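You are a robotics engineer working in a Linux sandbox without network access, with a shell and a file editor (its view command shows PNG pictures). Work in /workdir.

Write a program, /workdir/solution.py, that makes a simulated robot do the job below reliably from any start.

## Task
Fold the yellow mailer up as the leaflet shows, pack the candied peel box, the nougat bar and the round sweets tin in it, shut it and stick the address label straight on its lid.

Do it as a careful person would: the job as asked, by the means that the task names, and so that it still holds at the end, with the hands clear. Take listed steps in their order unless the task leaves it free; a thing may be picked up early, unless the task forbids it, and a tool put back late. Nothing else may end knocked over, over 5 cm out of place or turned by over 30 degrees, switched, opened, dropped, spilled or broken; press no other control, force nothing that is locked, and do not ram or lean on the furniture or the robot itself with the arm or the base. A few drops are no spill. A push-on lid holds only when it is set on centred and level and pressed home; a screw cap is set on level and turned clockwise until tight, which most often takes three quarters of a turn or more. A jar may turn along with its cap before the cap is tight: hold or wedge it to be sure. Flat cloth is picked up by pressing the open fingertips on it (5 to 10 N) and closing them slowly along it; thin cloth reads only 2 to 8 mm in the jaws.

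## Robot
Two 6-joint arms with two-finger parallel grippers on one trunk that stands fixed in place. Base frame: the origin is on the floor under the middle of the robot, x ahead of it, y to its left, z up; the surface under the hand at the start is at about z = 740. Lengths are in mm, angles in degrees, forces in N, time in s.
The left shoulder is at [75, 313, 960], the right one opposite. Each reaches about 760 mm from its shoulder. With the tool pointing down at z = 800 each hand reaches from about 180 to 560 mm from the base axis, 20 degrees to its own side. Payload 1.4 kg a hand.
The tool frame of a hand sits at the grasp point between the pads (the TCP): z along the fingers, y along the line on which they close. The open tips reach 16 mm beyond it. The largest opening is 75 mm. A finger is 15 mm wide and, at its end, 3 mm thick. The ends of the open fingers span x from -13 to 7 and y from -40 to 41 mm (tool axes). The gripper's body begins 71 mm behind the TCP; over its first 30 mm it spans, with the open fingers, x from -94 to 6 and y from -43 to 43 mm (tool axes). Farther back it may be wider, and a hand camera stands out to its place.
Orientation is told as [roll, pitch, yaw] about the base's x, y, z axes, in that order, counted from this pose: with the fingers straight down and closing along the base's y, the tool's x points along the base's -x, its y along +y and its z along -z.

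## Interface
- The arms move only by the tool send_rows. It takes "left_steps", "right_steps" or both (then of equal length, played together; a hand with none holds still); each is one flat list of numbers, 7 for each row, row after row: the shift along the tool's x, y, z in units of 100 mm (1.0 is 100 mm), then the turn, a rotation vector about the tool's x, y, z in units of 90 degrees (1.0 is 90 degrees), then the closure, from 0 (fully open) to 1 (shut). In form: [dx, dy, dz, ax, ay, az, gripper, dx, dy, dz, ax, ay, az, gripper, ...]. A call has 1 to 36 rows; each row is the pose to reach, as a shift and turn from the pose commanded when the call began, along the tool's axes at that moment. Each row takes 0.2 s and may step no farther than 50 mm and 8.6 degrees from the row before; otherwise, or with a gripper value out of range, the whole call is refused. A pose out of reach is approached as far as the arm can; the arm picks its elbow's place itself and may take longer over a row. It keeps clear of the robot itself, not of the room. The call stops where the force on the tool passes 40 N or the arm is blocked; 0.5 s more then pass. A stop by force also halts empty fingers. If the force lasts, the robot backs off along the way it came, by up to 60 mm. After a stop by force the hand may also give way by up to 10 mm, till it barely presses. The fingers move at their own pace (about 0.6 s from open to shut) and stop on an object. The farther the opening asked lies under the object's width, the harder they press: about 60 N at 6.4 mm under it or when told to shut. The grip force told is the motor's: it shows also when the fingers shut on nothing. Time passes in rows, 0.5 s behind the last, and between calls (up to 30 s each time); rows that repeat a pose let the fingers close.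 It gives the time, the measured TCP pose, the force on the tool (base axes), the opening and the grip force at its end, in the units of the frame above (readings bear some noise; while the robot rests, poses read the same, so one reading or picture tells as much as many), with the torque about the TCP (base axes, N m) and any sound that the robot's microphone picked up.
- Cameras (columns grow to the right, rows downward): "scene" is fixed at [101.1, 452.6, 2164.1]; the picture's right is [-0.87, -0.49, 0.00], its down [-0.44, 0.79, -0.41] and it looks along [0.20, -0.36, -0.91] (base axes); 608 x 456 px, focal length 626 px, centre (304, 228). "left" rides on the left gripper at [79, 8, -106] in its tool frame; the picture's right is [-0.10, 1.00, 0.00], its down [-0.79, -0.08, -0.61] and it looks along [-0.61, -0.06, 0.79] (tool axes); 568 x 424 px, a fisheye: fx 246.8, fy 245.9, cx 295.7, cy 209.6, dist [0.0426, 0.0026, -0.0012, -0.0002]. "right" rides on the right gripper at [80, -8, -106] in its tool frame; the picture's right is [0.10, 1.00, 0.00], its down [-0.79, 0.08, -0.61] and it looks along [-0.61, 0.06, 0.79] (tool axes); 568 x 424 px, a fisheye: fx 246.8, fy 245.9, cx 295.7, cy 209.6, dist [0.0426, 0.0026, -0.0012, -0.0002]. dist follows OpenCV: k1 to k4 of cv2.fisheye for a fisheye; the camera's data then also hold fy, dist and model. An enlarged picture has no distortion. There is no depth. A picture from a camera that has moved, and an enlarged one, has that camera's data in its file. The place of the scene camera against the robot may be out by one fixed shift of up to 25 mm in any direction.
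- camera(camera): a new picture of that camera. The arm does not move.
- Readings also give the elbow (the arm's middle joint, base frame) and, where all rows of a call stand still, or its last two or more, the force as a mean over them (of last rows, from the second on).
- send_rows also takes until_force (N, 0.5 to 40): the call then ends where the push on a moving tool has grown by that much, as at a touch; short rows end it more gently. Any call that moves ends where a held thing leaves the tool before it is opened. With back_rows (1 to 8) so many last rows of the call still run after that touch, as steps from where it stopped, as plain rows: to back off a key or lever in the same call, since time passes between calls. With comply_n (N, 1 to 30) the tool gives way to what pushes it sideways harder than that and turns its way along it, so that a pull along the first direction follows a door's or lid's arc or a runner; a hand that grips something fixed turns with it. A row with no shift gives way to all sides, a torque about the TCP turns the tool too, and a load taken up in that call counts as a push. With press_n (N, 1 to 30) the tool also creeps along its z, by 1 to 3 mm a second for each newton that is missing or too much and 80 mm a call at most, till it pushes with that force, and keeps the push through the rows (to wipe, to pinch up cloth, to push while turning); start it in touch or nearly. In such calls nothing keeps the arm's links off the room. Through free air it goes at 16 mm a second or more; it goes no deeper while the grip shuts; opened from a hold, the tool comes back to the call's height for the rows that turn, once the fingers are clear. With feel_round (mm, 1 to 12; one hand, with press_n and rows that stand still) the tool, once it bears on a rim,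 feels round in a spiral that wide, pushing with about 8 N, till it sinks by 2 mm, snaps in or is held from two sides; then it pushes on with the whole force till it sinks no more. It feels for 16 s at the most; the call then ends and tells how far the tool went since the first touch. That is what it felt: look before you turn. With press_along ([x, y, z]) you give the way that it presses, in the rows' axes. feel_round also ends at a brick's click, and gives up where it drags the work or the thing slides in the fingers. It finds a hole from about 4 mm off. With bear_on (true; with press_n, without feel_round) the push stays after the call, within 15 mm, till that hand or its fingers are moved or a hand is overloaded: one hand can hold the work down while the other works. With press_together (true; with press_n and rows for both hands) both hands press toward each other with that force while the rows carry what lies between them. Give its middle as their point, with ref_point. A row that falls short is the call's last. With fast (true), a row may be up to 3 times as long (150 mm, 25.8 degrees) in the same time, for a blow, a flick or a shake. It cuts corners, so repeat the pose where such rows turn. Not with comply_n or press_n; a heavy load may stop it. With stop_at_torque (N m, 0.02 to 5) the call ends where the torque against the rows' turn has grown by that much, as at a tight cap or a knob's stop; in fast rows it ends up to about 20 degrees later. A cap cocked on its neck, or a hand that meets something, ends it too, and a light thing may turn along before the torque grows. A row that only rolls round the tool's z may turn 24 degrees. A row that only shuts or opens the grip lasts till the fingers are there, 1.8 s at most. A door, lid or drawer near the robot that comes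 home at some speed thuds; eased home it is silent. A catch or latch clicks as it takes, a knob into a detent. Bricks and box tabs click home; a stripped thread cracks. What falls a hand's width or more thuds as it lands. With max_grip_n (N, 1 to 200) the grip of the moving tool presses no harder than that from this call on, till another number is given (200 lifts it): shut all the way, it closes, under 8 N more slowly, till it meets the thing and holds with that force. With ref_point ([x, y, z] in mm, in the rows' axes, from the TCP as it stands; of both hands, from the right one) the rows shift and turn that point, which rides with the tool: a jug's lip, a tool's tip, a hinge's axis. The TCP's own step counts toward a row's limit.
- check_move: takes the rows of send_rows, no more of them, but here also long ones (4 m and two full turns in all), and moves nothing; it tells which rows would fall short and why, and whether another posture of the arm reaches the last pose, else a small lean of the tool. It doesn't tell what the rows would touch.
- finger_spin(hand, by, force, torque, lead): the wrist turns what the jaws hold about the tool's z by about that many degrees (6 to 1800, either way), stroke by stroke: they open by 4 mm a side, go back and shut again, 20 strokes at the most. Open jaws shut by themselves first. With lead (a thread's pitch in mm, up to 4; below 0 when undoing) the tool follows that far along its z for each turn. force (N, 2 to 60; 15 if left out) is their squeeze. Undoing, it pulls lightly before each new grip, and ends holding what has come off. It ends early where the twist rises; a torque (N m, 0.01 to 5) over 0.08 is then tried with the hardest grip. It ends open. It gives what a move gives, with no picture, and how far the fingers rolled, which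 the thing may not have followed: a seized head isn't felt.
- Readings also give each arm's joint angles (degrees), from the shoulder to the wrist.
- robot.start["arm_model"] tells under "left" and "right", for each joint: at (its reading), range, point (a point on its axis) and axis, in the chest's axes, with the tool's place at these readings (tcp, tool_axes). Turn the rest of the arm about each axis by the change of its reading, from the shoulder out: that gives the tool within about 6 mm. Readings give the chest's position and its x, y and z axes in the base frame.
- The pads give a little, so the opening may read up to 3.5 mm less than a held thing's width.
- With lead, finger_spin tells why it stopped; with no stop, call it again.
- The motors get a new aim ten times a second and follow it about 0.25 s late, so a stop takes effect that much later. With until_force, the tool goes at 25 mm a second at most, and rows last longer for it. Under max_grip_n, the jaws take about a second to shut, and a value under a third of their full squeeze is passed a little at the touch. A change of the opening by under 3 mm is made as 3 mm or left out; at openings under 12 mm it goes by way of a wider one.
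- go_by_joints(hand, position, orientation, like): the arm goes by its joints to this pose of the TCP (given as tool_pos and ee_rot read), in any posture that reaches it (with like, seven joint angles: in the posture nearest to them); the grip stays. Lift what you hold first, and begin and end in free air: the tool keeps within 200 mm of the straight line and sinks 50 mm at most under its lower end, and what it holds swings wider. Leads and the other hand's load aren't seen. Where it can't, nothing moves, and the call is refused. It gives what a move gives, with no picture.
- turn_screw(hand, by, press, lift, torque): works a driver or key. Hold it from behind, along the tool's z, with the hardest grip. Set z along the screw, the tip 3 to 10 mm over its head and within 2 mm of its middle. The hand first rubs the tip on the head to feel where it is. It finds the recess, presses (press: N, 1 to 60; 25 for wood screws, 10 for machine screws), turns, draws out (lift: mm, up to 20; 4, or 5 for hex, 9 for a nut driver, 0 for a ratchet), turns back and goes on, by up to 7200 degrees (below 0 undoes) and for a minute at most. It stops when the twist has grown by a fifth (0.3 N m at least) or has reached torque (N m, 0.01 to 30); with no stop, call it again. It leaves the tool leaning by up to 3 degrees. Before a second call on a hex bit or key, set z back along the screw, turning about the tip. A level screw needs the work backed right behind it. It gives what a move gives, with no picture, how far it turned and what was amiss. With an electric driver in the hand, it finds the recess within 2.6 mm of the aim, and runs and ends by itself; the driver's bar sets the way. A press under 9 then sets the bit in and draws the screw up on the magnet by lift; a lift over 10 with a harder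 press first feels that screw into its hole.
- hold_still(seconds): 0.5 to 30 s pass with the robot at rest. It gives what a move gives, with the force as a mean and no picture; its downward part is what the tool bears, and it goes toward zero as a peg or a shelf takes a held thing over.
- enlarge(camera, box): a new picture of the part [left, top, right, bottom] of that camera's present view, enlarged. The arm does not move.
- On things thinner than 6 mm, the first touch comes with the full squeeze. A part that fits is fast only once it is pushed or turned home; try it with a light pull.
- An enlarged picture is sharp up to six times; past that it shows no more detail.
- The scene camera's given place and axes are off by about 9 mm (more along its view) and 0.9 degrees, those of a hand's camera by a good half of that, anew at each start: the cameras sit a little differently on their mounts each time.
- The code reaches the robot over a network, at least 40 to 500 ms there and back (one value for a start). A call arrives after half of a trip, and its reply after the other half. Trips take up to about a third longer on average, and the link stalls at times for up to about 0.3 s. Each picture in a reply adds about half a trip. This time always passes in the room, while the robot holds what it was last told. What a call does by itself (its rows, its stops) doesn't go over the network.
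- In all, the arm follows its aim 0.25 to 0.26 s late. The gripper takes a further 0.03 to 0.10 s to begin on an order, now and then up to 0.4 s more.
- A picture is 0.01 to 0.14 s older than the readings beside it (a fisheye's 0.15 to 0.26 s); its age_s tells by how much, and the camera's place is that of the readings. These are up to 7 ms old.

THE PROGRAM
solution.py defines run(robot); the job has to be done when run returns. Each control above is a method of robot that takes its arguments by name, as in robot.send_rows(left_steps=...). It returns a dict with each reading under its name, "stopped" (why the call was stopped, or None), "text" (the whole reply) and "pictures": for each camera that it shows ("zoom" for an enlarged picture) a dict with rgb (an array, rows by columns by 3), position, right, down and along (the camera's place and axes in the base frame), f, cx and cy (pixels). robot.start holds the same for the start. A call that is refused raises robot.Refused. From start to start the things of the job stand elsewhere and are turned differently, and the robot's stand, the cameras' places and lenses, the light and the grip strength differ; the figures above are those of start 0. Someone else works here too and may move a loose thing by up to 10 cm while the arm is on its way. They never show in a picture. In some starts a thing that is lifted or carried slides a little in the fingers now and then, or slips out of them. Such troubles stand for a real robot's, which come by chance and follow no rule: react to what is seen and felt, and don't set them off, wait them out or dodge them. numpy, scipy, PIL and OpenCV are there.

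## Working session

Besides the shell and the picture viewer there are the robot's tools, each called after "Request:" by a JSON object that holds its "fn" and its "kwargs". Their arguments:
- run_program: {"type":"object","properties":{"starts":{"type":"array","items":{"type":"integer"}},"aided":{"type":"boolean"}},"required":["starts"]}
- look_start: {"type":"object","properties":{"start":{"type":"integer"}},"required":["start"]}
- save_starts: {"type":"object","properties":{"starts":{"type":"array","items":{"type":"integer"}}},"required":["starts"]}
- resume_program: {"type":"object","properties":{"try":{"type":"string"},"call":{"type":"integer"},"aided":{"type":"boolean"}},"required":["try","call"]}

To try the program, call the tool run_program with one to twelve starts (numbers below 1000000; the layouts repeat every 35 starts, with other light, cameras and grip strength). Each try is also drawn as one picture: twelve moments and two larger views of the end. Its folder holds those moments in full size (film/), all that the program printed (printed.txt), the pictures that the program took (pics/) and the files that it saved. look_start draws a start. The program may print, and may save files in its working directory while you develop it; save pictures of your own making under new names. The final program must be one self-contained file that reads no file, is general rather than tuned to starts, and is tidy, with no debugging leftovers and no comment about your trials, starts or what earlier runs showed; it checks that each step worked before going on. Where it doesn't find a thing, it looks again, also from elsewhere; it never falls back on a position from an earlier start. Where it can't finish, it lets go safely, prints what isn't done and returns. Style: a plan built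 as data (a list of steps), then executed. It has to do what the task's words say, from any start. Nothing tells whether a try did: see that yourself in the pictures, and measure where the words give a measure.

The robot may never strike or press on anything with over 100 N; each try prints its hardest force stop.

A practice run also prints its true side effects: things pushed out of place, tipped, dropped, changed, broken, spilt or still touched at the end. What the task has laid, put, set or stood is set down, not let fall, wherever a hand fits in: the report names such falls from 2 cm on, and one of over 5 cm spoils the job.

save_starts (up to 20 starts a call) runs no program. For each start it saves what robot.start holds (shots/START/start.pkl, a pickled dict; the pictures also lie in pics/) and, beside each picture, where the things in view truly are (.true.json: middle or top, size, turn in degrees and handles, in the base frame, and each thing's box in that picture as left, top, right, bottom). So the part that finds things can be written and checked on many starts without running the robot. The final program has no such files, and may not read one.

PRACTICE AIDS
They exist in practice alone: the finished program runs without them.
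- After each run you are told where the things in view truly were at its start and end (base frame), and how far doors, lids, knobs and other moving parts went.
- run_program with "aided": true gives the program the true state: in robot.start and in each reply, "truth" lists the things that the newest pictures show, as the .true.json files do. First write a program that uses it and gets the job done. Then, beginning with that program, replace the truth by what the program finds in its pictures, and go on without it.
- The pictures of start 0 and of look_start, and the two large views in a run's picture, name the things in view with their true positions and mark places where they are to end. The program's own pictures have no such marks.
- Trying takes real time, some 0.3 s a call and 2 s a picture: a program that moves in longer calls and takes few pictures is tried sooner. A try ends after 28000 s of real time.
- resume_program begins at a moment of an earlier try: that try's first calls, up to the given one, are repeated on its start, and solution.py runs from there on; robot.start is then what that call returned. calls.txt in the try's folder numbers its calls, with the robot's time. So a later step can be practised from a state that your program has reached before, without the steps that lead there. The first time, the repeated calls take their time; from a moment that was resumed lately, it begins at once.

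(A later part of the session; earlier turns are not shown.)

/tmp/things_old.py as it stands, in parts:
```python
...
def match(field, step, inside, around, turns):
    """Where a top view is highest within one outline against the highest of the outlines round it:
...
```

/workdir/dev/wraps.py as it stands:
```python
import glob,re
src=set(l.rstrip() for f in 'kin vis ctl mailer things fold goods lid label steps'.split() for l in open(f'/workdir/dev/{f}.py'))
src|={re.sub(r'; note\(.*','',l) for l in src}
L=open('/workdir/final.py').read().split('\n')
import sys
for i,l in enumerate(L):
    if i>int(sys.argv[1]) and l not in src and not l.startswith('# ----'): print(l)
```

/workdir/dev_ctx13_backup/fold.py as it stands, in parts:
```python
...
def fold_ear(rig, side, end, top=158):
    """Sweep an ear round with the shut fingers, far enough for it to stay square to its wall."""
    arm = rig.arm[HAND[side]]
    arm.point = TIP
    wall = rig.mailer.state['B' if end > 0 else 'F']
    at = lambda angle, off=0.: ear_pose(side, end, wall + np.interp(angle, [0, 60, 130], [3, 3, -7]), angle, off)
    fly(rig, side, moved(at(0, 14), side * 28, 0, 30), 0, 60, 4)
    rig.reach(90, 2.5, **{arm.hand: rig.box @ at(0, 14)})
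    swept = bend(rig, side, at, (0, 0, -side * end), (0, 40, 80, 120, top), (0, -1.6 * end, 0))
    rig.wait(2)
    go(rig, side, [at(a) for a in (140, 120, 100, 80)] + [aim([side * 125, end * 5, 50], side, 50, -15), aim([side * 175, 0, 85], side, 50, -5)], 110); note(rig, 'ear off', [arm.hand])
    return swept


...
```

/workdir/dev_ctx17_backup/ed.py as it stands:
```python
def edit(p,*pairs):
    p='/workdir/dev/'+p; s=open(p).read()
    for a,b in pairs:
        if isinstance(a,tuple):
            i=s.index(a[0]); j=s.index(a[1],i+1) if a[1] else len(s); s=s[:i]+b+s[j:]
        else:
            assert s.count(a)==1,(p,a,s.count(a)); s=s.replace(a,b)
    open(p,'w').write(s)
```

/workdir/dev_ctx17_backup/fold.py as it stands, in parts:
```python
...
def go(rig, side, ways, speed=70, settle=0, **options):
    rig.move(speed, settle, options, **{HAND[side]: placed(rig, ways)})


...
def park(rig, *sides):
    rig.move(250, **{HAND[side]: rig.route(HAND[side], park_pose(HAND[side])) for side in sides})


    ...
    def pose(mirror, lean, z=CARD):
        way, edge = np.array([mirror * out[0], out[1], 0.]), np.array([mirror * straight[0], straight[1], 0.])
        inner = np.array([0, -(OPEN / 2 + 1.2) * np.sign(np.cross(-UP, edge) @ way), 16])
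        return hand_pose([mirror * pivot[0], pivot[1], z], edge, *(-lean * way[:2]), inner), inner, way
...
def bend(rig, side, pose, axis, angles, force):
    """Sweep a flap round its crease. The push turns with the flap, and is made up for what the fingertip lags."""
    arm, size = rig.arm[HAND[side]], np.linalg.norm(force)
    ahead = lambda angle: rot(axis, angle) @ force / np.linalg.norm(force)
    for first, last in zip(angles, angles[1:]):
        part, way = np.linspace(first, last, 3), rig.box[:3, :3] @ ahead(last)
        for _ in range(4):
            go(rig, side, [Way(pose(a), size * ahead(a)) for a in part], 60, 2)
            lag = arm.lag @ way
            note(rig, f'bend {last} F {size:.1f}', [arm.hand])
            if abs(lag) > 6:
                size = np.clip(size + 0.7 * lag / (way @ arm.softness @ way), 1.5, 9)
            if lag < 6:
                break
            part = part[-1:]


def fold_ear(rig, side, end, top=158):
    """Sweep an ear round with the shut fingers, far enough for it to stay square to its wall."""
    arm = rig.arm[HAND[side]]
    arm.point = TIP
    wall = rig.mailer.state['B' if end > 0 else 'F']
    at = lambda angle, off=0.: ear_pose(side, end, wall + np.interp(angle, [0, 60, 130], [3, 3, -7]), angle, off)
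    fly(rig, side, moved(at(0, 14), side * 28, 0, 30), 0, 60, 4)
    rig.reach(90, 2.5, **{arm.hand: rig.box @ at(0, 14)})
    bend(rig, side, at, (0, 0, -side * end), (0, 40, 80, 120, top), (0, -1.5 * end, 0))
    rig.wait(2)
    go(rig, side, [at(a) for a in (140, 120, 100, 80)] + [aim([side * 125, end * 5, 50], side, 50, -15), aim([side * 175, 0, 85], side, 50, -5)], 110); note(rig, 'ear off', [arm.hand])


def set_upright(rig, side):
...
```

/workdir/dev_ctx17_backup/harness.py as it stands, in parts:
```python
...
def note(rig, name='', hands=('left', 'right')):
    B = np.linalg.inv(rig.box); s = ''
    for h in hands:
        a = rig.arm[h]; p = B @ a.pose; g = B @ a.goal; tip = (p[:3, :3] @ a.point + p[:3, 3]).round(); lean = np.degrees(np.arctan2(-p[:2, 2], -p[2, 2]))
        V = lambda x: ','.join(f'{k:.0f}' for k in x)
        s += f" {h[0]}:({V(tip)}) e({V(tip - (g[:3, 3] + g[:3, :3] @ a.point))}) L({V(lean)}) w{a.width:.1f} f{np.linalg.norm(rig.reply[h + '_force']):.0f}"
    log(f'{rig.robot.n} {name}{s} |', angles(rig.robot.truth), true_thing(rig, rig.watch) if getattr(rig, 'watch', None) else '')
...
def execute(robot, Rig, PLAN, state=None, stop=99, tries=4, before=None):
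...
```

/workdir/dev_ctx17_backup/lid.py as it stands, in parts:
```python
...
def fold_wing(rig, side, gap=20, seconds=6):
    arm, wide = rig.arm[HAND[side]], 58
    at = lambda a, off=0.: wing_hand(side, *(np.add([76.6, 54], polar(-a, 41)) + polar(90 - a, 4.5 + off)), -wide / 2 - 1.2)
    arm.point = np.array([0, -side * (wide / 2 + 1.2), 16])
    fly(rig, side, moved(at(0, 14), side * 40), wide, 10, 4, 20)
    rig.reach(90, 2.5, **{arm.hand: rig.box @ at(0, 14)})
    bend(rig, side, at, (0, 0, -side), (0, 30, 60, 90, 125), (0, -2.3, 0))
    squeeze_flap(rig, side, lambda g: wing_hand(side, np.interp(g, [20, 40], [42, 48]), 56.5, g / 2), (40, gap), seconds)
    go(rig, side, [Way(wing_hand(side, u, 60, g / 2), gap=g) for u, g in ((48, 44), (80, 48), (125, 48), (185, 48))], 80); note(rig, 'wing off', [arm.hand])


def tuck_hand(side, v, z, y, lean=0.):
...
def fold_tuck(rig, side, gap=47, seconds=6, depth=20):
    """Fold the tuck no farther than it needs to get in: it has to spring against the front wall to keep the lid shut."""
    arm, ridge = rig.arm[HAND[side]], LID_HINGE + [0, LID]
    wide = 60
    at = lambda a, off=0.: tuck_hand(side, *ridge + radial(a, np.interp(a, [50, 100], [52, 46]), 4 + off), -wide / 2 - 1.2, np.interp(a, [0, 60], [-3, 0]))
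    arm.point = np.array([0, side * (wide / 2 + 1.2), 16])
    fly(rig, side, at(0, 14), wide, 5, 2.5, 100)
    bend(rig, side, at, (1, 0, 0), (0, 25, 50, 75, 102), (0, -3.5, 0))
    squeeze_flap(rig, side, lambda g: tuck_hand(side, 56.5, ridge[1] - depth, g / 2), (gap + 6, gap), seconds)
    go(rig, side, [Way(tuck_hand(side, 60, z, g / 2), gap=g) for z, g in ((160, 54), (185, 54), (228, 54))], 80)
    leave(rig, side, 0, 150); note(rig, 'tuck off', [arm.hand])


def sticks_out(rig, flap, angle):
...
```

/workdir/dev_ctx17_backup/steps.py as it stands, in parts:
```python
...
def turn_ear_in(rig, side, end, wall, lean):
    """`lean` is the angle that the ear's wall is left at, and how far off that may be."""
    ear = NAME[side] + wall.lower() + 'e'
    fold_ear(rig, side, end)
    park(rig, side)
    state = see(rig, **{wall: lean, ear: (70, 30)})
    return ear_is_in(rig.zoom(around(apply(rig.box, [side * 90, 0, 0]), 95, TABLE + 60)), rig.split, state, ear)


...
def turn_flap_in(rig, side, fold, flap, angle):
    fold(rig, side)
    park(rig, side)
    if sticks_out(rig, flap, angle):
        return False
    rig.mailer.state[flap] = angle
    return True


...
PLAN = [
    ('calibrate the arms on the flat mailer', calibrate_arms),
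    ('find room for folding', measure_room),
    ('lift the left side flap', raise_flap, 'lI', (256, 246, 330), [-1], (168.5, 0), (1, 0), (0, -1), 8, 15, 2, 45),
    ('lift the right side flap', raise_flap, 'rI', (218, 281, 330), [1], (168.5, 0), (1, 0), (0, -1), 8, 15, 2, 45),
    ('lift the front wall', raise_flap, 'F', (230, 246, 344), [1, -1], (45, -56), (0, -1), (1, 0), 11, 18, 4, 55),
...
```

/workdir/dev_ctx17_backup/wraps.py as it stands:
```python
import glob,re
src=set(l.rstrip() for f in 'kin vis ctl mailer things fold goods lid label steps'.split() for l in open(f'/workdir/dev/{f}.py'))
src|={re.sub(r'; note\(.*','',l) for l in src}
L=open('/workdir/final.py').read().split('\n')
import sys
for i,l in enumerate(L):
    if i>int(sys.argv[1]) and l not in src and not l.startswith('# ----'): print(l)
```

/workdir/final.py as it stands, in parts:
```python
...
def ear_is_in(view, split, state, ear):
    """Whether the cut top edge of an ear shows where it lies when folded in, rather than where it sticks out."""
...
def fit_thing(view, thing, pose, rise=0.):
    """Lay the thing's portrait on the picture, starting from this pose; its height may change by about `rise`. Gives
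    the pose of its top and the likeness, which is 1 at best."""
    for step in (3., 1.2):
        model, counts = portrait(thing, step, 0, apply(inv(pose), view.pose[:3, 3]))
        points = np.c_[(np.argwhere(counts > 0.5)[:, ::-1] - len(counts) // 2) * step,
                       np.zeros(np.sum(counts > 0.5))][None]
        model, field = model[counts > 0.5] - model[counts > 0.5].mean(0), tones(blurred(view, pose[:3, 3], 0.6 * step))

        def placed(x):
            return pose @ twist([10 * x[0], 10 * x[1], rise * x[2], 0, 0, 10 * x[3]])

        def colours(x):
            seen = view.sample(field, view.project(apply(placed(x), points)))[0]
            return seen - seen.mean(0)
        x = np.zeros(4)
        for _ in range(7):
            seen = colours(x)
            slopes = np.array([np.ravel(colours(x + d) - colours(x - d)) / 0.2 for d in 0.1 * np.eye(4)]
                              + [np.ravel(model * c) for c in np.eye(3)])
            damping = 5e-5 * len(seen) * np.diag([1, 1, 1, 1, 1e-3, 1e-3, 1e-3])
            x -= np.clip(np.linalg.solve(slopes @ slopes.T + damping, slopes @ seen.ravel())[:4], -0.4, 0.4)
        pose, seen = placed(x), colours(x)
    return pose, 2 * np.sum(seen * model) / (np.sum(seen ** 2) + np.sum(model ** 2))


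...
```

```bash
cd /workdir && sed -n '/^== 20/,/^== 23/p' runs/095_start135/log.txt | sed 's/ l[IOT]=[0-9]*//g; s/ r[IOT]=[0-9]*//g; s/ [lr][fb]e=[0-9]*//g; s/ box=[^ ]*//; s/ [BF]=[0-9]*//g' | cut -c1-175 | head -16; for f in runs/09[125]_*/log.txt; do grep -h " tipped" $f | head -1 | grep -o "e([^)]*)\|lid=[0-9.]*\|flap=[0-9.]*" | sed -n '1p;3p;4p' | tr '\n' ' '; echo -n "; "; done; grep "^57[0-9] \|^58[01] " runs/095_start135/log.txt | grep bend | cut -c1-70
```

```text
== 20 pack the nougat bar call 489 t=957.9
== 21 hold the lid upright call 495 t=972.2
501 bend 25 F 3.5 r:(-5,39,211) e(5,3,-15) L(39,-1) w60.1 f8 | lid=3.1 tuck flap=15 
502 bend 50 F 3.5 r:(-5,35,211) e(5,18,-2) L(40,-5) w60.1 f10 | lid=3.4 tuck flap=20 
503 bend 50 F 4.4 r:(-5,34,210) e(5,17,-3) L(40,-4) w59.8 f3 | lid=3.4 tuck flap=20 
504 bend 50 F 5.2 r:(-5,32,210) e(5,15,-3) L(40,-4) w59.8 f4 | lid=3.3 tuck flap=20 
505 bend 50 F 5.9 r:(-5,32,211) e(5,15,-2) L(40,-4) w59.8 f5 | lid=3.3 tuck flap=20 
506 bend 75 F 6.7 r:(-7,36,198) e(3,28,5) L(41,-7) w59.8 f11 | lW=1.7 lid=3.2 tuck flap=24 
507 bend 75 F 8.0 r:(-8,37,197) e(2,29,4) L(41,-8) w59.8 f11 | lW=1.7 lid=3.2 tuck flap=24 
508 bend 75 F 9.0 r:(-8,38,197) e(2,30,4) L(41,-8) w59.8 f11 | lW=1.7 lid=3.2 tuck flap=25 
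509 bend 75 F 9.0 r:(-8,38,197) e(2,30,4) L(41,-8) w59.8 f11 | lW=1.7 lid=3.2 tuck flap=25 
510 bend 102 F 9.0 r:(-7,43,185) e(3,35,14) L(40,-9) w60.1 f20 | lW=1.8 lid=3.0 tuck flap=27 
511 bend 102 F 9.0 r:(-6,49,167) e(4,41,-4) L(39,-10) w60.1 f9 | lW=2.1 lid=3.4 tuck flap=32 
512 squeezed l:(-59,50,139) e(1,-4,-1) L(-65,1) w2.4 f5 r:(-6,41,162) e(4,39,5) L(41,-9) w46.4 f4 | lW=2.3 lid=3.3 tuck flap=32 
513 dwelt r:(-6,41,162) e(4,39,5) L(40,-9) w46.4 f3 | lW=2.3 lid=3.3 tuck flap=32 
515 tuck off r:(143,7,222) e(3,5,-6) L(38,-0) w54.3 f3 | lW=1.8 tuck flap=15 
e(-4,6,-5) lid=61 flap=69 ; ; ; e(-1,2,2) lid=58 flap=68 ; e(-4,3,-1) lid=60 flap=65 ; e(-3,0,2) lid=59 flap=72 ; e(-1,1,2) lid=60 flap=69 ; e(0,2,0) lid=60 flap=73 ; e(-1,1,-1) lid=60 flap=69 ; e(-4,3,-4) lid=61 flap=74 ; e(-1,2,1) lid=59 flap=64 ; ; e(-5,-2,2) lid=59 flap=73 ; e(-3,0,1) lid=59 flap=77 ; e(-2,4,-3) lid=61 flap=70 ; e(-4,1,0) lid=60 flap=72 ; e(-2,2,2) lid=59 flap=71 ; e(-1,2,-1) lid=60 flap=69 ; e(-4,5,2) lid=58 flap=69 ; e(-4,0,0) lid=61 flap=71 ; ; ; e(2,-4,-30) lid=81 flap=7.8 ; e(-4,3,0) lid=58 flap=69 ; e(-5,4,-2) lid=59 flap=75 ; e(-4,2,-2) lid=61 flap=71 ; e(-6,0,-7) lid=63 flap=69 ; e(-3,2,0) lid=60 flap=70 ; e(-2,4,3) lid=57 flap=71 ; e(-5,-5,-4) lid=64 flap=72 ; e(-1,1,3) lid=58 flap=64 ; e(-3,0,-2) lid=62 flap=71 ; e(-5,3,0) lid=59 flap=72 ; e(-2,2,1) lid=59 flap=74 ; 578 bend 20 F 2.0 l:(7,27,168) e(2,-2,13) L(-32,-5) w0.0 f18 | F=90 bo
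579 bend 42 F 2.0 l:(7,-13,113) e(2,-14,-27) L(-29,-3) w0.0 f4 | F=90 
580 bend 62 F 1.5 l:(7,-22,88) e(2,-4,-30) L(-29,-5) w0.0 f5 | F=90 bo
```

```bash
cd /workdir && cat > bends.py <<'E'
import re,glob,sys,numpy as np,collections
D=collections.defaultdict(list)
for f in sorted(glob.glob(f'runs/{sys.argv[1]}_*/log.txt')):
    cur=[]
    for l in open(f):
        m=re.match(r'\d+ bend (\d+) F ([\d.]+) \w:\(.*?\) e\((.*?)\)',l)
        if m: cur.append((int(m[1]),float(m[2]),np.array(eval(m[3]),float)))
        m=re.match(r'== (\d+)',l)
        if m and cur: D[int(m[1])].append((f[5:-8],cur)); cur=[]
for k in sorted(D):
    print(k,len(D[k]),'calls',np.percentile([len(c) for _,c in D[k]],[50,90,100]),'maxF',np.percentile([max(x[1] for x in c) for _,c in D[k]],[50,90,100]),'last lag',np.round(sorted(np.linalg.norm(c[-1][2]) for _,c in D[k])[-4:]))
k=int(sys.argv[2])
print('first z',sorted(int(c[0][2][2]) for _,c in D[k]))
for f,c in D[k]:
    if len(c)>=int(sys.argv[3]): print(f,' '.join(f'{a}:{F}({e[1]:.0f},{e[2]:.0f})' for a,F,e in c))
E
python3 bends.py '0[789]?' 22 7
```

```text
9 8 calls [8. 8. 8.] maxF [1.6 1.6 1.6] last lag [ 7.  7.  9. 14.]
10 63 calls [4. 4. 4.] maxF [1.5 1.5 1.5] last lag [16. 17. 19. 25.]
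11 69 calls [4. 8. 8.] maxF [1.5 1.5 1.6] last lag [ 8. 11. 12. 15.]
14 60 calls [4. 4. 4.] maxF [1.5 1.5 1.5] last lag [ 6.  6.  9. 10.]
15 60 calls [4. 4. 5.] maxF [1.5 1.5 2.2] last lag [ 8.  9.  9. 10.]
16 3 calls [14.  14.8 15. ] maxF [5.5  6.54 6.8 ] last lag [4. 5. 6.]
17 3 calls [3. 3. 3.] maxF [2. 2. 2.] last lag [2. 3. 4.]
21 13 calls [6. 7. 7.] maxF [5.8 6.5 6.6] last lag [15. 15. 17. 17.]
22 54 calls [ 5.  7. 11.] maxF [4.9  6.47 9.  ] last lag [17. 17. 26. 41.]
23 41 calls [4. 4. 4.] maxF [2.3 2.3 2.3] last lag [8. 8. 8. 9.]
25 13 calls [4. 4. 4.] maxF [2.3 2.3 2.3] last lag [6. 6. 7. 8.]
26 41 calls [4. 4. 4.] maxF [2.3 2.3 2.3] last lag [7. 8. 8. 8.]
27 13 calls [3.  3.8 4. ] maxF [2.   2.32 2.4 ] last lag [6. 6. 7. 8.]
28 40 calls [3. 3. 4.] maxF [2.  2.  3.5] last lag [8. 8. 9. 9.]
first z [-15, -13, -12, -10, -10, -9, -9, -9, -9, -9, -8, -8, -8, -8, -7, -7, -7, -7, -7, -7, -7, -7, -7, -7, -6, -6, -6, -6, -6, -5, -5, -5, -4, -4, -3, -3, -2, -2, -2, -2, -1, -1, -1, -1, 0, 0, 0, 0, 0, 1, 2, 3, 4, 4]
082_start51 25:3.5(1,-8) 50:3.5(15,4) 50:4.6(13,4) 50:5.5(8,2) 50:6.1(5,-1) 75:6.1(2,-8) 102:5.2(1,-8)
091_start162 25:3.5(6,-7) 50:3.5(20,6) 50:5.0(15,4) 50:6.1(11,1) 50:6.8(7,-2) 75:6.8(6,-9) 102:5.9(1,-14)
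091_start30 25:3.5(2,-9) 50:3.5(16,3) 50:4.7(14,3) 50:5.7(11,1) 50:6.5(9,0) 75:6.5(4,-5) 102:6.5(-1,-16)
091_start65 25:3.5(1,-10) 50:3.5(15,2) 50:4.6(14,2) 50:5.5(12,1) 50:6.3(7,-1) 75:6.3(-1,-12) 102:4.8(-5,-13)
092_start123 25:3.5(0,-2) 50:3.5(13,9) 50:4.7(8,5) 50:5.5(6,4) 50:6.0(5,3) 75:6.0(-2,-3) 102:6.0(0,2)
092_start212 25:3.5(-1,-10) 50:3.5(17,1) 50:4.7(15,1) 50:5.7(13,0) 50:6.6(7,-3) 75:6.6(7,-9) 102:5.6(3,-15)
092_start215 25:3.5(4,-7) 50:3.5(18,5) 50:4.9(12,3) 50:5.9(10,2) 50:6.6(7,0) 75:6.6(3,-9) 102:5.6(2,-10)
095_start135 25:3.5(3,-15) 50:3.5(18,-2) 50:4.4(17,-3) 50:5.2(15,-3) 50:5.9(15,-2) 75:6.7(28,5) 75:8.0(29,4) 75:9.0(30,4) 75:9.0(30,4) 102:9.0(35,14) 102:9.0(41,-4)
095_start220 25:3.5(6,-12) 50:3.5(20,1) 50:4.7(16,-1) 50:5.6(16,-1) 50:6.4(11,-4) 75:6.4(3,-13) 102:4.8(0,-12)
095_start224 25:3.5(0,-9) 50:3.5(15,3) 50:4.5(13,2) 50:5.4(12,2) 50:6.3(7,-1) 75:6.3(3,-9) 102:5.3(-3,-15)
095_start225 25:3.5(0,-8) 50:3.5(15,4) 50:4.6(14,4) 50:5.7(11,3) 50:6.6(3,-2) 75:6.6(2,-9) 102:5.5(-2,-14)
095_start229 25:3.5(4,-9) 50:3.5(19,3) 50:4.7(16,1) 50:5.6(11,-1) 50:6.1(7,-5) 75:6.1(2,-12) 102:4.9(-2,-9)
```

```bash
cd /workdir && python3 - <<'E'
import sys; sys.path.insert(0,'dev')
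from ed import edit
edit('fold.py',('''and is made up for what the fingertip lags."""''','''and is made up for what the fingertip lags. Tells whether it got round."""'''),
("""        for _ in range(4):
            go(rig, side, [Way(pose(a), size""","""        for _ in range(7):
            go(rig, side, [Way(pose(a), size"""),
("""way), 1.5, 9)""","""way), 1.5, 10)"""),
("""            part = part[-1:]

""","""            part = part[-1:]
    return lag < 15

"""),
("""    bend(rig, side, at, (0, 0, -side * end)""","""    swept = bend(rig, side, at, (0, 0, -side * end)"""),
("""note(rig, 'ear off', [arm.hand])
""","""note(rig, 'ear off', [arm.hand])
    return swept
"""))
edit('lid.py',("""    bend(rig, side, at, (0, 0, -side), (0, 30""","""    swept = bend(rig, side, at, (0, 0, -side), (0, 30"""),
("""note(rig, 'wing off', [arm.hand])
""","""note(rig, 'wing off', [arm.hand])
    return swept
"""),
("[52, 46])","[54, 47])"),
("""    bend(rig, side, at, (1, 0, 0), (0, 25, 50, 75, 102), (0, -3.5, 0))""","""    swept = bend(rig, side, at, (1, 0, 0), (0, 25, 50, 75, 102), (0, -4.2, 0))"""),
("""note(rig, 'tuck off', [arm.hand])
""","""note(rig, 'tuck off', [arm.hand])
    return swept
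"""))
edit('steps.py',("""    fold_ear(rig, side, end)
""","""    swept = fold_ear(rig, side, end)
"""),("    return ear_is_in(","    return swept and ear_is_in("),
("""    fold(rig, side)
    park(rig, side)
    if sticks_out""","""    swept = fold(rig, side)
    park(rig, side)
    if not swept or sticks_out"""))
E
cat > solution.py <<'E'
import sys; sys.path.insert(0,'/workdir/dev')
from steps import *
from harness import execute
def run(robot):
    execute(robot,Rig,PLAN,state=('095_start135',495))
E
```

```text
(no output)
```

Request:
{"fn": "resume_program", "kwargs": {"try": "095_start135", "call": 495, "aided": true}}

```text
start 135: the program ran to its end; ended at 1329 s after 197 calls; force stops 0; side effects: none; picture: runs/096_start135/film.png
truly, at the start (base frame, mm): yellow mailer middle [380.0, -89.0, 741.0], turned -116.0 degrees; candied peel box middle [397.0, 297.0, 757.0], turned -65.0 degrees; yellow mailer inside top [384.0, -90.0, 743.0], turned -116.0 degrees; nougat bar middle [467.0, 336.0, 757.0], turned -58.0 degrees; round sweets tin middle [327.0, 259.0, 757.0], turned -61.0 degrees; address label middle [372.0, -456.0, 815.0], turned -62.0 degrees; yellow mailer right front ear middle [253.0, -148.0, 741.0], turned to -0.0 degrees (shut 90.0, open 0.0); yellow mailer front wall middle [299.0, -49.0, 741.0], turned to 0.0 degrees (shut 90.0, open 0.0); yellow mailer left front ear middle [348.0, 48.0, 741.0], turned to -0.0 degrees (shut 90.0, open 0.0); yellow mailer right outer wall middle [326.0, -201.0, 741.0], turned to -0.0 degrees (shut 90.0, open 0.0); yellow mailer right wall top middle [308.0, -237.0, 741.0], turned to 0.0 degrees (shut 90.0, open 0.0); yellow mailer right back ear middle [413.0,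 -226.0, 741.0], turned to 0.0 degrees (shut 90.0, open 0.0); yellow mailer back wall middle [462.0, -128.0, 741.0], turned to -0.0 degrees (shut 90.0, open 0.0); yellow mailer right inner wall middle [291.0, -272.0, 741.0], turned to 0.0 degrees (shut 90.0, open 0.0); yellow mailer left wall top middle [452.0, 60.0, 741.0], turned to 0.0 degrees (shut 90.0, open 0.0); yellow mailer left inner wall middle [470.0, 95.0, 741.0], turned to 0.0 degrees (shut 90.0, open 0.0)
truly, at the end (base frame, mm): yellow mailer middle [399.0, 22.0, 741.0], turned -64.0 degrees; candied peel box middle [392.0, 50.0, 751.0], turned 26.0 degrees; yellow mailer inside top [402.0, 24.0, 743.0], turned -64.0 degrees; nougat bar middle [392.0, 18.0, 768.0], turned -64.0 degrees; round sweets tin middle [404.0, -17.0, 751.0], turned 42.0 degrees; address label middle [409.0, 6.0, 814.0], turned -65.0 degrees; label feeder middle [410.0, -436.0, 777.0], turned -62.0 degrees; order board middle [397.0, 297.0, 744.0], turned -61.0 degrees; yellow mailer left wall top middle [361.0, 99.0, 815.0], turned to 89.2 degrees (shut 90.0, open 0.0); yellow mailer left outer wall middle [360.0, 102.0, 778.0], turned to 89.6 degrees (shut 90.0, open 0.0); yellow mailer left back ear middle [388.0, 111.0, 776.0], turned to 89.5 degrees (shut 90.0, open 0.0); yellow mailer left inner wall middle [363.0, 95.0, 779.0], turned to 90.2 degrees (shut 90.0, open 0.0); yellow mailer left front ear middle [334.0, 85.0, 777.0], turned to 89.5 degrees (shut 90.0, open 0.0); yellow mailer left lid wing middle [367.0, 92.0, 785.0], turned to 90.4 degrees (shut 90.0, open 0.0)
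truly, parts that move: yellow mailer right front ear turns from 90 (shut) to 0 (open) degrees: -0 at the start, -5.3 to 163.1 on the way, 89.7 at the end; yellow mailer front wall turns from 90 (shut) to 0 (open) degrees: 0 at the start, 0 to 138.6 on the way, 89.3 at the end; yellow mailer left front ear turns from 90 (shut) to 0 (open) degrees: -0 at the start, -5.3 to 159.1 on the way, 89.5 at the end; yellow mailer right outer wall turns from 90 (shut) to 0 (open) degrees: -0 at the start, -0.1 to 90.4 on the way, 89.6 at the end; yellow mailer right wall top turns from 90 (shut) to 0 (open) degrees: 0 at the start, -0.4 to 90 on the way, 89.6 at the end; yellow mailer right back ear turns from 90 (shut) to 0 (open) degrees: 0 at the start, -4.9 to 159.9 on the way, 89.5 at the end; yellow mailer back wall turns from 90 (shut) to 0 (open) degrees: -0 at the start, -0 to 138.1 on the way, 91 at the end; yellow mailer right inner wall turns from 90 (shut) to 0 (open) degrees: 0 at the start, -0.1 to 132.5 on the way, 89.8 at the end
all done
```

```bash
cd /workdir && ls && ls dev && cat solution.py | head -30 && wc -l dev/*.py
```

```text
bends.py
cams.py
dev
dev_ctx10_backup
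dev_ctx11_backup
dev_ctx12_backup
dev_ctx13_backup
dev_ctx14_backup
dev_ctx15_backup
dev_ctx16_backup
dev_ctx17_backup
dev_ctx9_backup
ears.py
final.py
lg.sh
lk.sh
ll.sh
lr.sh
pics
pk.py
pk2.py
rolls.py
runs
shots
solution.py
start0
t16.py
t17.py
__pycache__
base.py
build.py
ctl.py
dry.py
dryall.py
drysol.py
ed.py
fake.py
fold.py
geo.py
goods.py
harness.py
kin.py
label.py
lid.py
mailer.py
offl.py
plan.py
show.py
stats.py
steps.py
things.py
vis.py
wrap.py
wraps.py
import sys; sys.path.insert(0,'/workdir/dev')
from steps import *
from harness import execute
def run(robot):
    execute(robot,Rig,PLAN,state=('095_start135',495))
    25 dev/base.py
    45 dev/build.py
   424 dev/ctl.py
    50 dev/dry.py
    41 dev/dryall.py
    13 dev/drysol.py
     8 dev/ed.py
    32 dev/fake.py
   397 dev/fold.py
    41 dev/geo.py
   154 dev/goods.py
   121 dev/harness.py
    79 dev/kin.py
   163 dev/label.py
   196 dev/lid.py
   221 dev/mailer.py
    14 dev/offl.py
    77 dev/plan.py
    14 dev/show.py
     9 dev/stats.py
   265 dev/steps.py
   142 dev/things.py
   154 dev/vis.py
    52 dev/wrap.py
     7 dev/wraps.py
  2744 total
```

```bash
cd /workdir && time (seq 0 3 | xargs -P 8 -n 1 python3 dev/dryall.py 2 40 2>&1 | tail -20)
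```

```text
1 567 1052s grip Grip(side=1, turn=-30, camera=1, taking=48, laying=36) 0 | [30] feeder=7@take_label:80 mr=8@travel:46
3 577 1054s grip Grip(side=1, turn=15, camera=1, taking=48, laying=36) 0
2 559 1067s [4] mr=7@peel:178 | grip Grip(side=1, turn=15, camera=-1, taking=36, laying=36) 28
0 609 1069s [4] mr=7@peel:178 | grip Grip(side=1, turn=15, camera=-1, taking=30, laying=36) 28
real	1m34.764s
user	3m3.554s
sys	0m0.411s
```

```bash
cd /workdir && cp -r dev dev_ctx18_backup && python3 dev/build.py && wc final.py && python3 dev/wraps.py 0 | head -120
```

```text
lines 2258 long 0 twice set()
unused []
unknown set()
  2258  14554 105461 final.py
The job is the list PLAN at the end of this file. Each step tells whether it worked, and is tried again if not.
Places on the mailer are told in its own frame, from the middle of its base: u to the right, v away from the robot
and z up. `side` is 1 for the right hand or half, and -1 for the left. Lengths are in mm, angles in degrees and
forces in N. The mailer's panels are F and B (front and back wall), lid and tuck, and after l or r for their side:
fe and be (front and back ear), O, T and I (a side wall's outer part, top and inner part) and W (the lid's wing).
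"""
import cv2
import numpy as np
HALF = [(0, -115.5), (7.5, -118.5), (11, -126.3), (84.9, -126.3),
        (84.9, -124.5), (109.5, -122.5), (134.4, -108.5), (134.4, -60.5),
        (130.5, -56.5), (86, -56.5), (86, -54.5), (93, -54.8),
        (161.3, -54.8), (161.3, -51), (237.9, -48), (237.9, 48), (161.3, 51),
        (161.3, 54.8), (93, 54.8), (86, 54.5), (86, 56.5), (130.5, 56.5),
        (134.4, 60.5), (134.4, 108.5), (109.5, 122.8), (84.9, 124.5), (84.9, 126.8),
        (76.6, 126.8), (76.6, 129), (88, 130.5), (99, 135), (110, 142),
        (125, 156), (140, 173), (140, 201.5), (76.6, 223.5), (76.6, 229.6),
BULK = np.array([(87, 0, -117, 26), (-44, 0, -166, 55), (-44, 0, -110, 32),
                 *[(x, y, -64, 10) for x in (-90, 0) for y in (-55, 55)]])
             for x, z, thick in ((2, -12, 8), (-31, -12, 8), (-1, -32, 15), (-52, -34, 15),
                                 (-5, -52, 25), (-45, -56, 25), (-85, -58, 25))]
        self.swing = {h: min((0, 25, 50, 75), key=lambda a: hiding(h, swung(h, a), self.scene.pose[:3, 3]) + a / 4000)
                      for h in HANDS}
            costs = [max(d / speed, a / min(speed / 3, 32),
                         np.linalg.norm(p.force - q.force) / 20, abs(p.gap - q.gap) / 100) / 0.2
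            steps += [{h: (between(last[h], told[h][k], (i + 1) / n), rows[h][k].gap, k) for h in rows}
                      for i in range(n)]
                h + '_steps': [float(x) for step in part
                               for x in (*untwist(inv(self.arm[h].told) @ step[h][0]) / [100, 100, 100, 90, 90, 90],
                                         np.clip(1 - step[h][1] / OPEN, 0, 1))] for h in rows}))
            holding = {h: Way(a.goal, a.force) for h, a in self.arm.items()
                       if h in short and h not in rows and a.force.any()}
            paths = {h: T for h, T in paths.items() if misses[h] > within
                     or distance(self.arm[h].pose, T)[1] > max(within, 1.5)}
        return [arm_frames(hand, a + (b - a) * t)[2]
                for a, b in zip(joints, joints[1:]) for t in np.linspace(0, 1, 9)[1:]]
        """A new picture, with the camera where it truly is. A parked arm that is in the scene camera's way swings aside
        for it."""
        low, high = (np.clip(px.min(0) - margin, 0, [width - 40, height - 40]),
                     np.clip(px.max(0) + margin, 40, [width, height]))
    """Tool pose with the fingertips' middle at `tip`, the fingers `along`, and their straight edge (the camera's side)
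    toward `straight`."""
    """Find the flat blank, and use it as a target to calibrate the arms and the cameras; tells whether it lay still and
    was seen well."""
    """Tool pose with its `point` at `tip`, leaning toward that side (1: +u) and from there by `azimuth` toward +v; its
    camera is toward the robot, and `roll` turns the camera up."""
    wing = np.array([(76.6, 129), (88, 130.5), (99, 135), (110, 142),
                     (125, 156), (140, 173), (140, 201.5), (76.6, 223.5)])
    tuck = np.array([(-71.8, 229.6), (71.8, 229.6), (71.8, 274), (69, 286), (61, 293.5),
                     (49, 296), (-49, 296), (-61, 293.5), (-69, 286), (-71.8, 274)])
        return {name: T @ rigid(p=[0, 0, 0.3 + (CARD - 0.6) * (T[:3, 2] @ (eye - T[:3, 3]) > 0)])
                for name, T in self.frames(state).items()}
        return [apply(T, np.c_[PANELS[name][3], np.zeros(len(PANELS[name][3]))])
                for name, T in self.faces(state, eye).items()]
                scores = [np.sum(small[:m.shape[0], :m.shape[1]] * m) - 6 * ((x - start.get(name, 0.)) / span) ** 2
                          for x in values
            fit = least_squares(lambda x: errors(x.clip(-1.4, 1.4)), now.clip(-1.3, 1.3),
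                                loss='cauchy', f_scale=reach / 3, max_nfev=5)
    view.yellow = cv2.morphologyEx(cv2.GaussianBlur(view.yellow, (0, 0), 0.6), cv2.MORPH_CLOSE,
                                   cv2.getStructuringElement(cv2.MORPH_ELLIPSE, (size, size)))
    """For each pixel: 1 where the card is, -1 where the table is, 0 for what may hide the card (dark, white or
    grey)."""
    return np.where(view.yellow > split[0], 1,
                    np.where((warm > split[1]) & (view.bright > split[2]), -1, 0)).astype(np.float32)
    return ((np.median(view.yellow[inside]) + np.median(view.yellow[around])) / 2,
            0.62 * (r - b) / (r + g + b + 30), 0.35 * r)
    """Look for the mailer within `reach` of where it was; tells how well its silhouette and the yellow overlap, and how
    much of it shows."""
    """How far from the robot the table begins: at the straight edge, short of the flat mailer, beyond which it is
    brighter and has the wood's hue."""
        edges += [(np.median(light[k:k + 6].mean(0) - light[k - 6:k].mean(0)) * wooden[k + 2:k + 10].mean() ** 2, xs[k])
                  for k in range(6, len(xs) - 9)]
# How a thing looks from above: patches of colour, each painted over those before it. The first is its surroundings, the
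# second its outline. `top` is its height over the table, `depth` that of its sides.
    """The thing's top as a picture, and which of its pixels count: not those in which an eye over there sees its
    sides."""
    """Lay the thing's portrait on the picture, starting from this pose; its height may change by about `rise`. Gives
    the pose of its top and the likeness, which is 1 at best."""
        points = np.c_[(np.argwhere(counts > 0.5)[:, ::-1] - len(counts) // 2) * step,
                       np.zeros(np.sum(counts > 0.5))][None]
            slopes = np.array([np.ravel(colours(x + d) - colours(x - d)) / 0.2 for d in 0.1 * np.eye(4)]
                              + [np.ravel(model * c) for c in np.eye(3)])
    """Move a flat outline from pose T onto the edges of a patch that is bright in `image`; `spread` tells how far each
    of the six ways may go. Gives the pose and the share of the outline that was met."""
    """Look at the mailer. For each crease that has moved, give the angle that it should have, and how far off that may
    be."""
    """Slide the mailer through these poses between the shut fingers of both hands. `at(side, off, z)` is a hand's pose
    `off` the mailer and `z` higher, and `push(side)` its push."""
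        paths[hand] = [Way(T, (T @ inv(at(side, 0, 0)))[:3, :3] @ push(side)
                           + (0.3 - 0.3 * push(side)[2]) * d / max(np.linalg.norm(d), 2))
            for T in (between(rig.box, target, t) for t in (0.05, 0.25, 0.5, 0.75, 1))
            for x, y, _ in [apply(T, BLANK).T]]
    """Raise a flat flap: one fingertip holds the card at the crease, the other finger's pad takes the flap's edge
    along. The places are given for the mailer's right half, and `mirrors` tells which halves will do. The hand does it
    that can lean farthest."""
    top, side, mirror = max(spare, key=lambda how: how[0] + 100 * min(spare[how] - 7, 0)
                            + spare[how] / 100 + 6 * how[1] * how[2])
    """The shut fingers behind the lid: at first under its far corner, and once it is upright with their tips on its
    face."""
    return Way(hand_pose([-side * 35, v, z], [side, 0, 0], side * 28,
                         np.interp(angle, [0, 90], [-18, -12]), [6, side * gap / 2, 16]), gap=gap)
    go(rig, side, [front_wall_way(side, a)._replace(force=(0, *polar(90 - a, 2.5)) if a > 45 else (0, 2, 1.5))
                   for a in (start, 40, 60, 90, 120, top) if a >= start], 50, 2)
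    tip = ([side * 84.9, end * 54, 1.4] + height * up
           + radius * (a * out + b * inward) + (6.5 + off) * (b * out - a * inward))
    """Sweep a flap round its crease. The push turns with the flap, and is made up for what the fingertip lags. Tells
    whether it got round."""
    go(rig, side, [at(a) for a in (140, 120, 100, 80)]
       + [aim([side * 125, end * 5, 50], side, 50, -15), aim([side * 175, 0, 85], side, 50, -5)], 110)
    back = lambda u, v: aim([side * u, v, 100], side, np.interp(u, [90, 180], [50, 36]),
                            np.interp(v, [62, 130], [4, -16]) - np.interp(u, [90, 180], [0, 12]))
    return Way(hand_pose([side * u, v, z], [0, -1, 0], side * lean,
                         np.interp(u, [120, 220], [-30, -20]), [0, side * gap / 2, 16]), gap=gap)
    """Press the rolled wall's top with the palm, while the jaws guide its tabs over their slots; tells whether they
    clicked."""
        if (arm.width > 13
            or np.linalg.norm(arm.lag) > 18):      # the tabs have jammed on the base: pinch them from lower down
                force = np.clip(force + 0.6 * (wanted - np.linalg.norm(rig.reply[arm.hand + '_force'])),
                                wanted - 6, wanted + 3)
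    """The pose of a thing's top on this side of the table. Where it isn't seen well, the arm there moves out of the
    way, and at last looks itself."""
```

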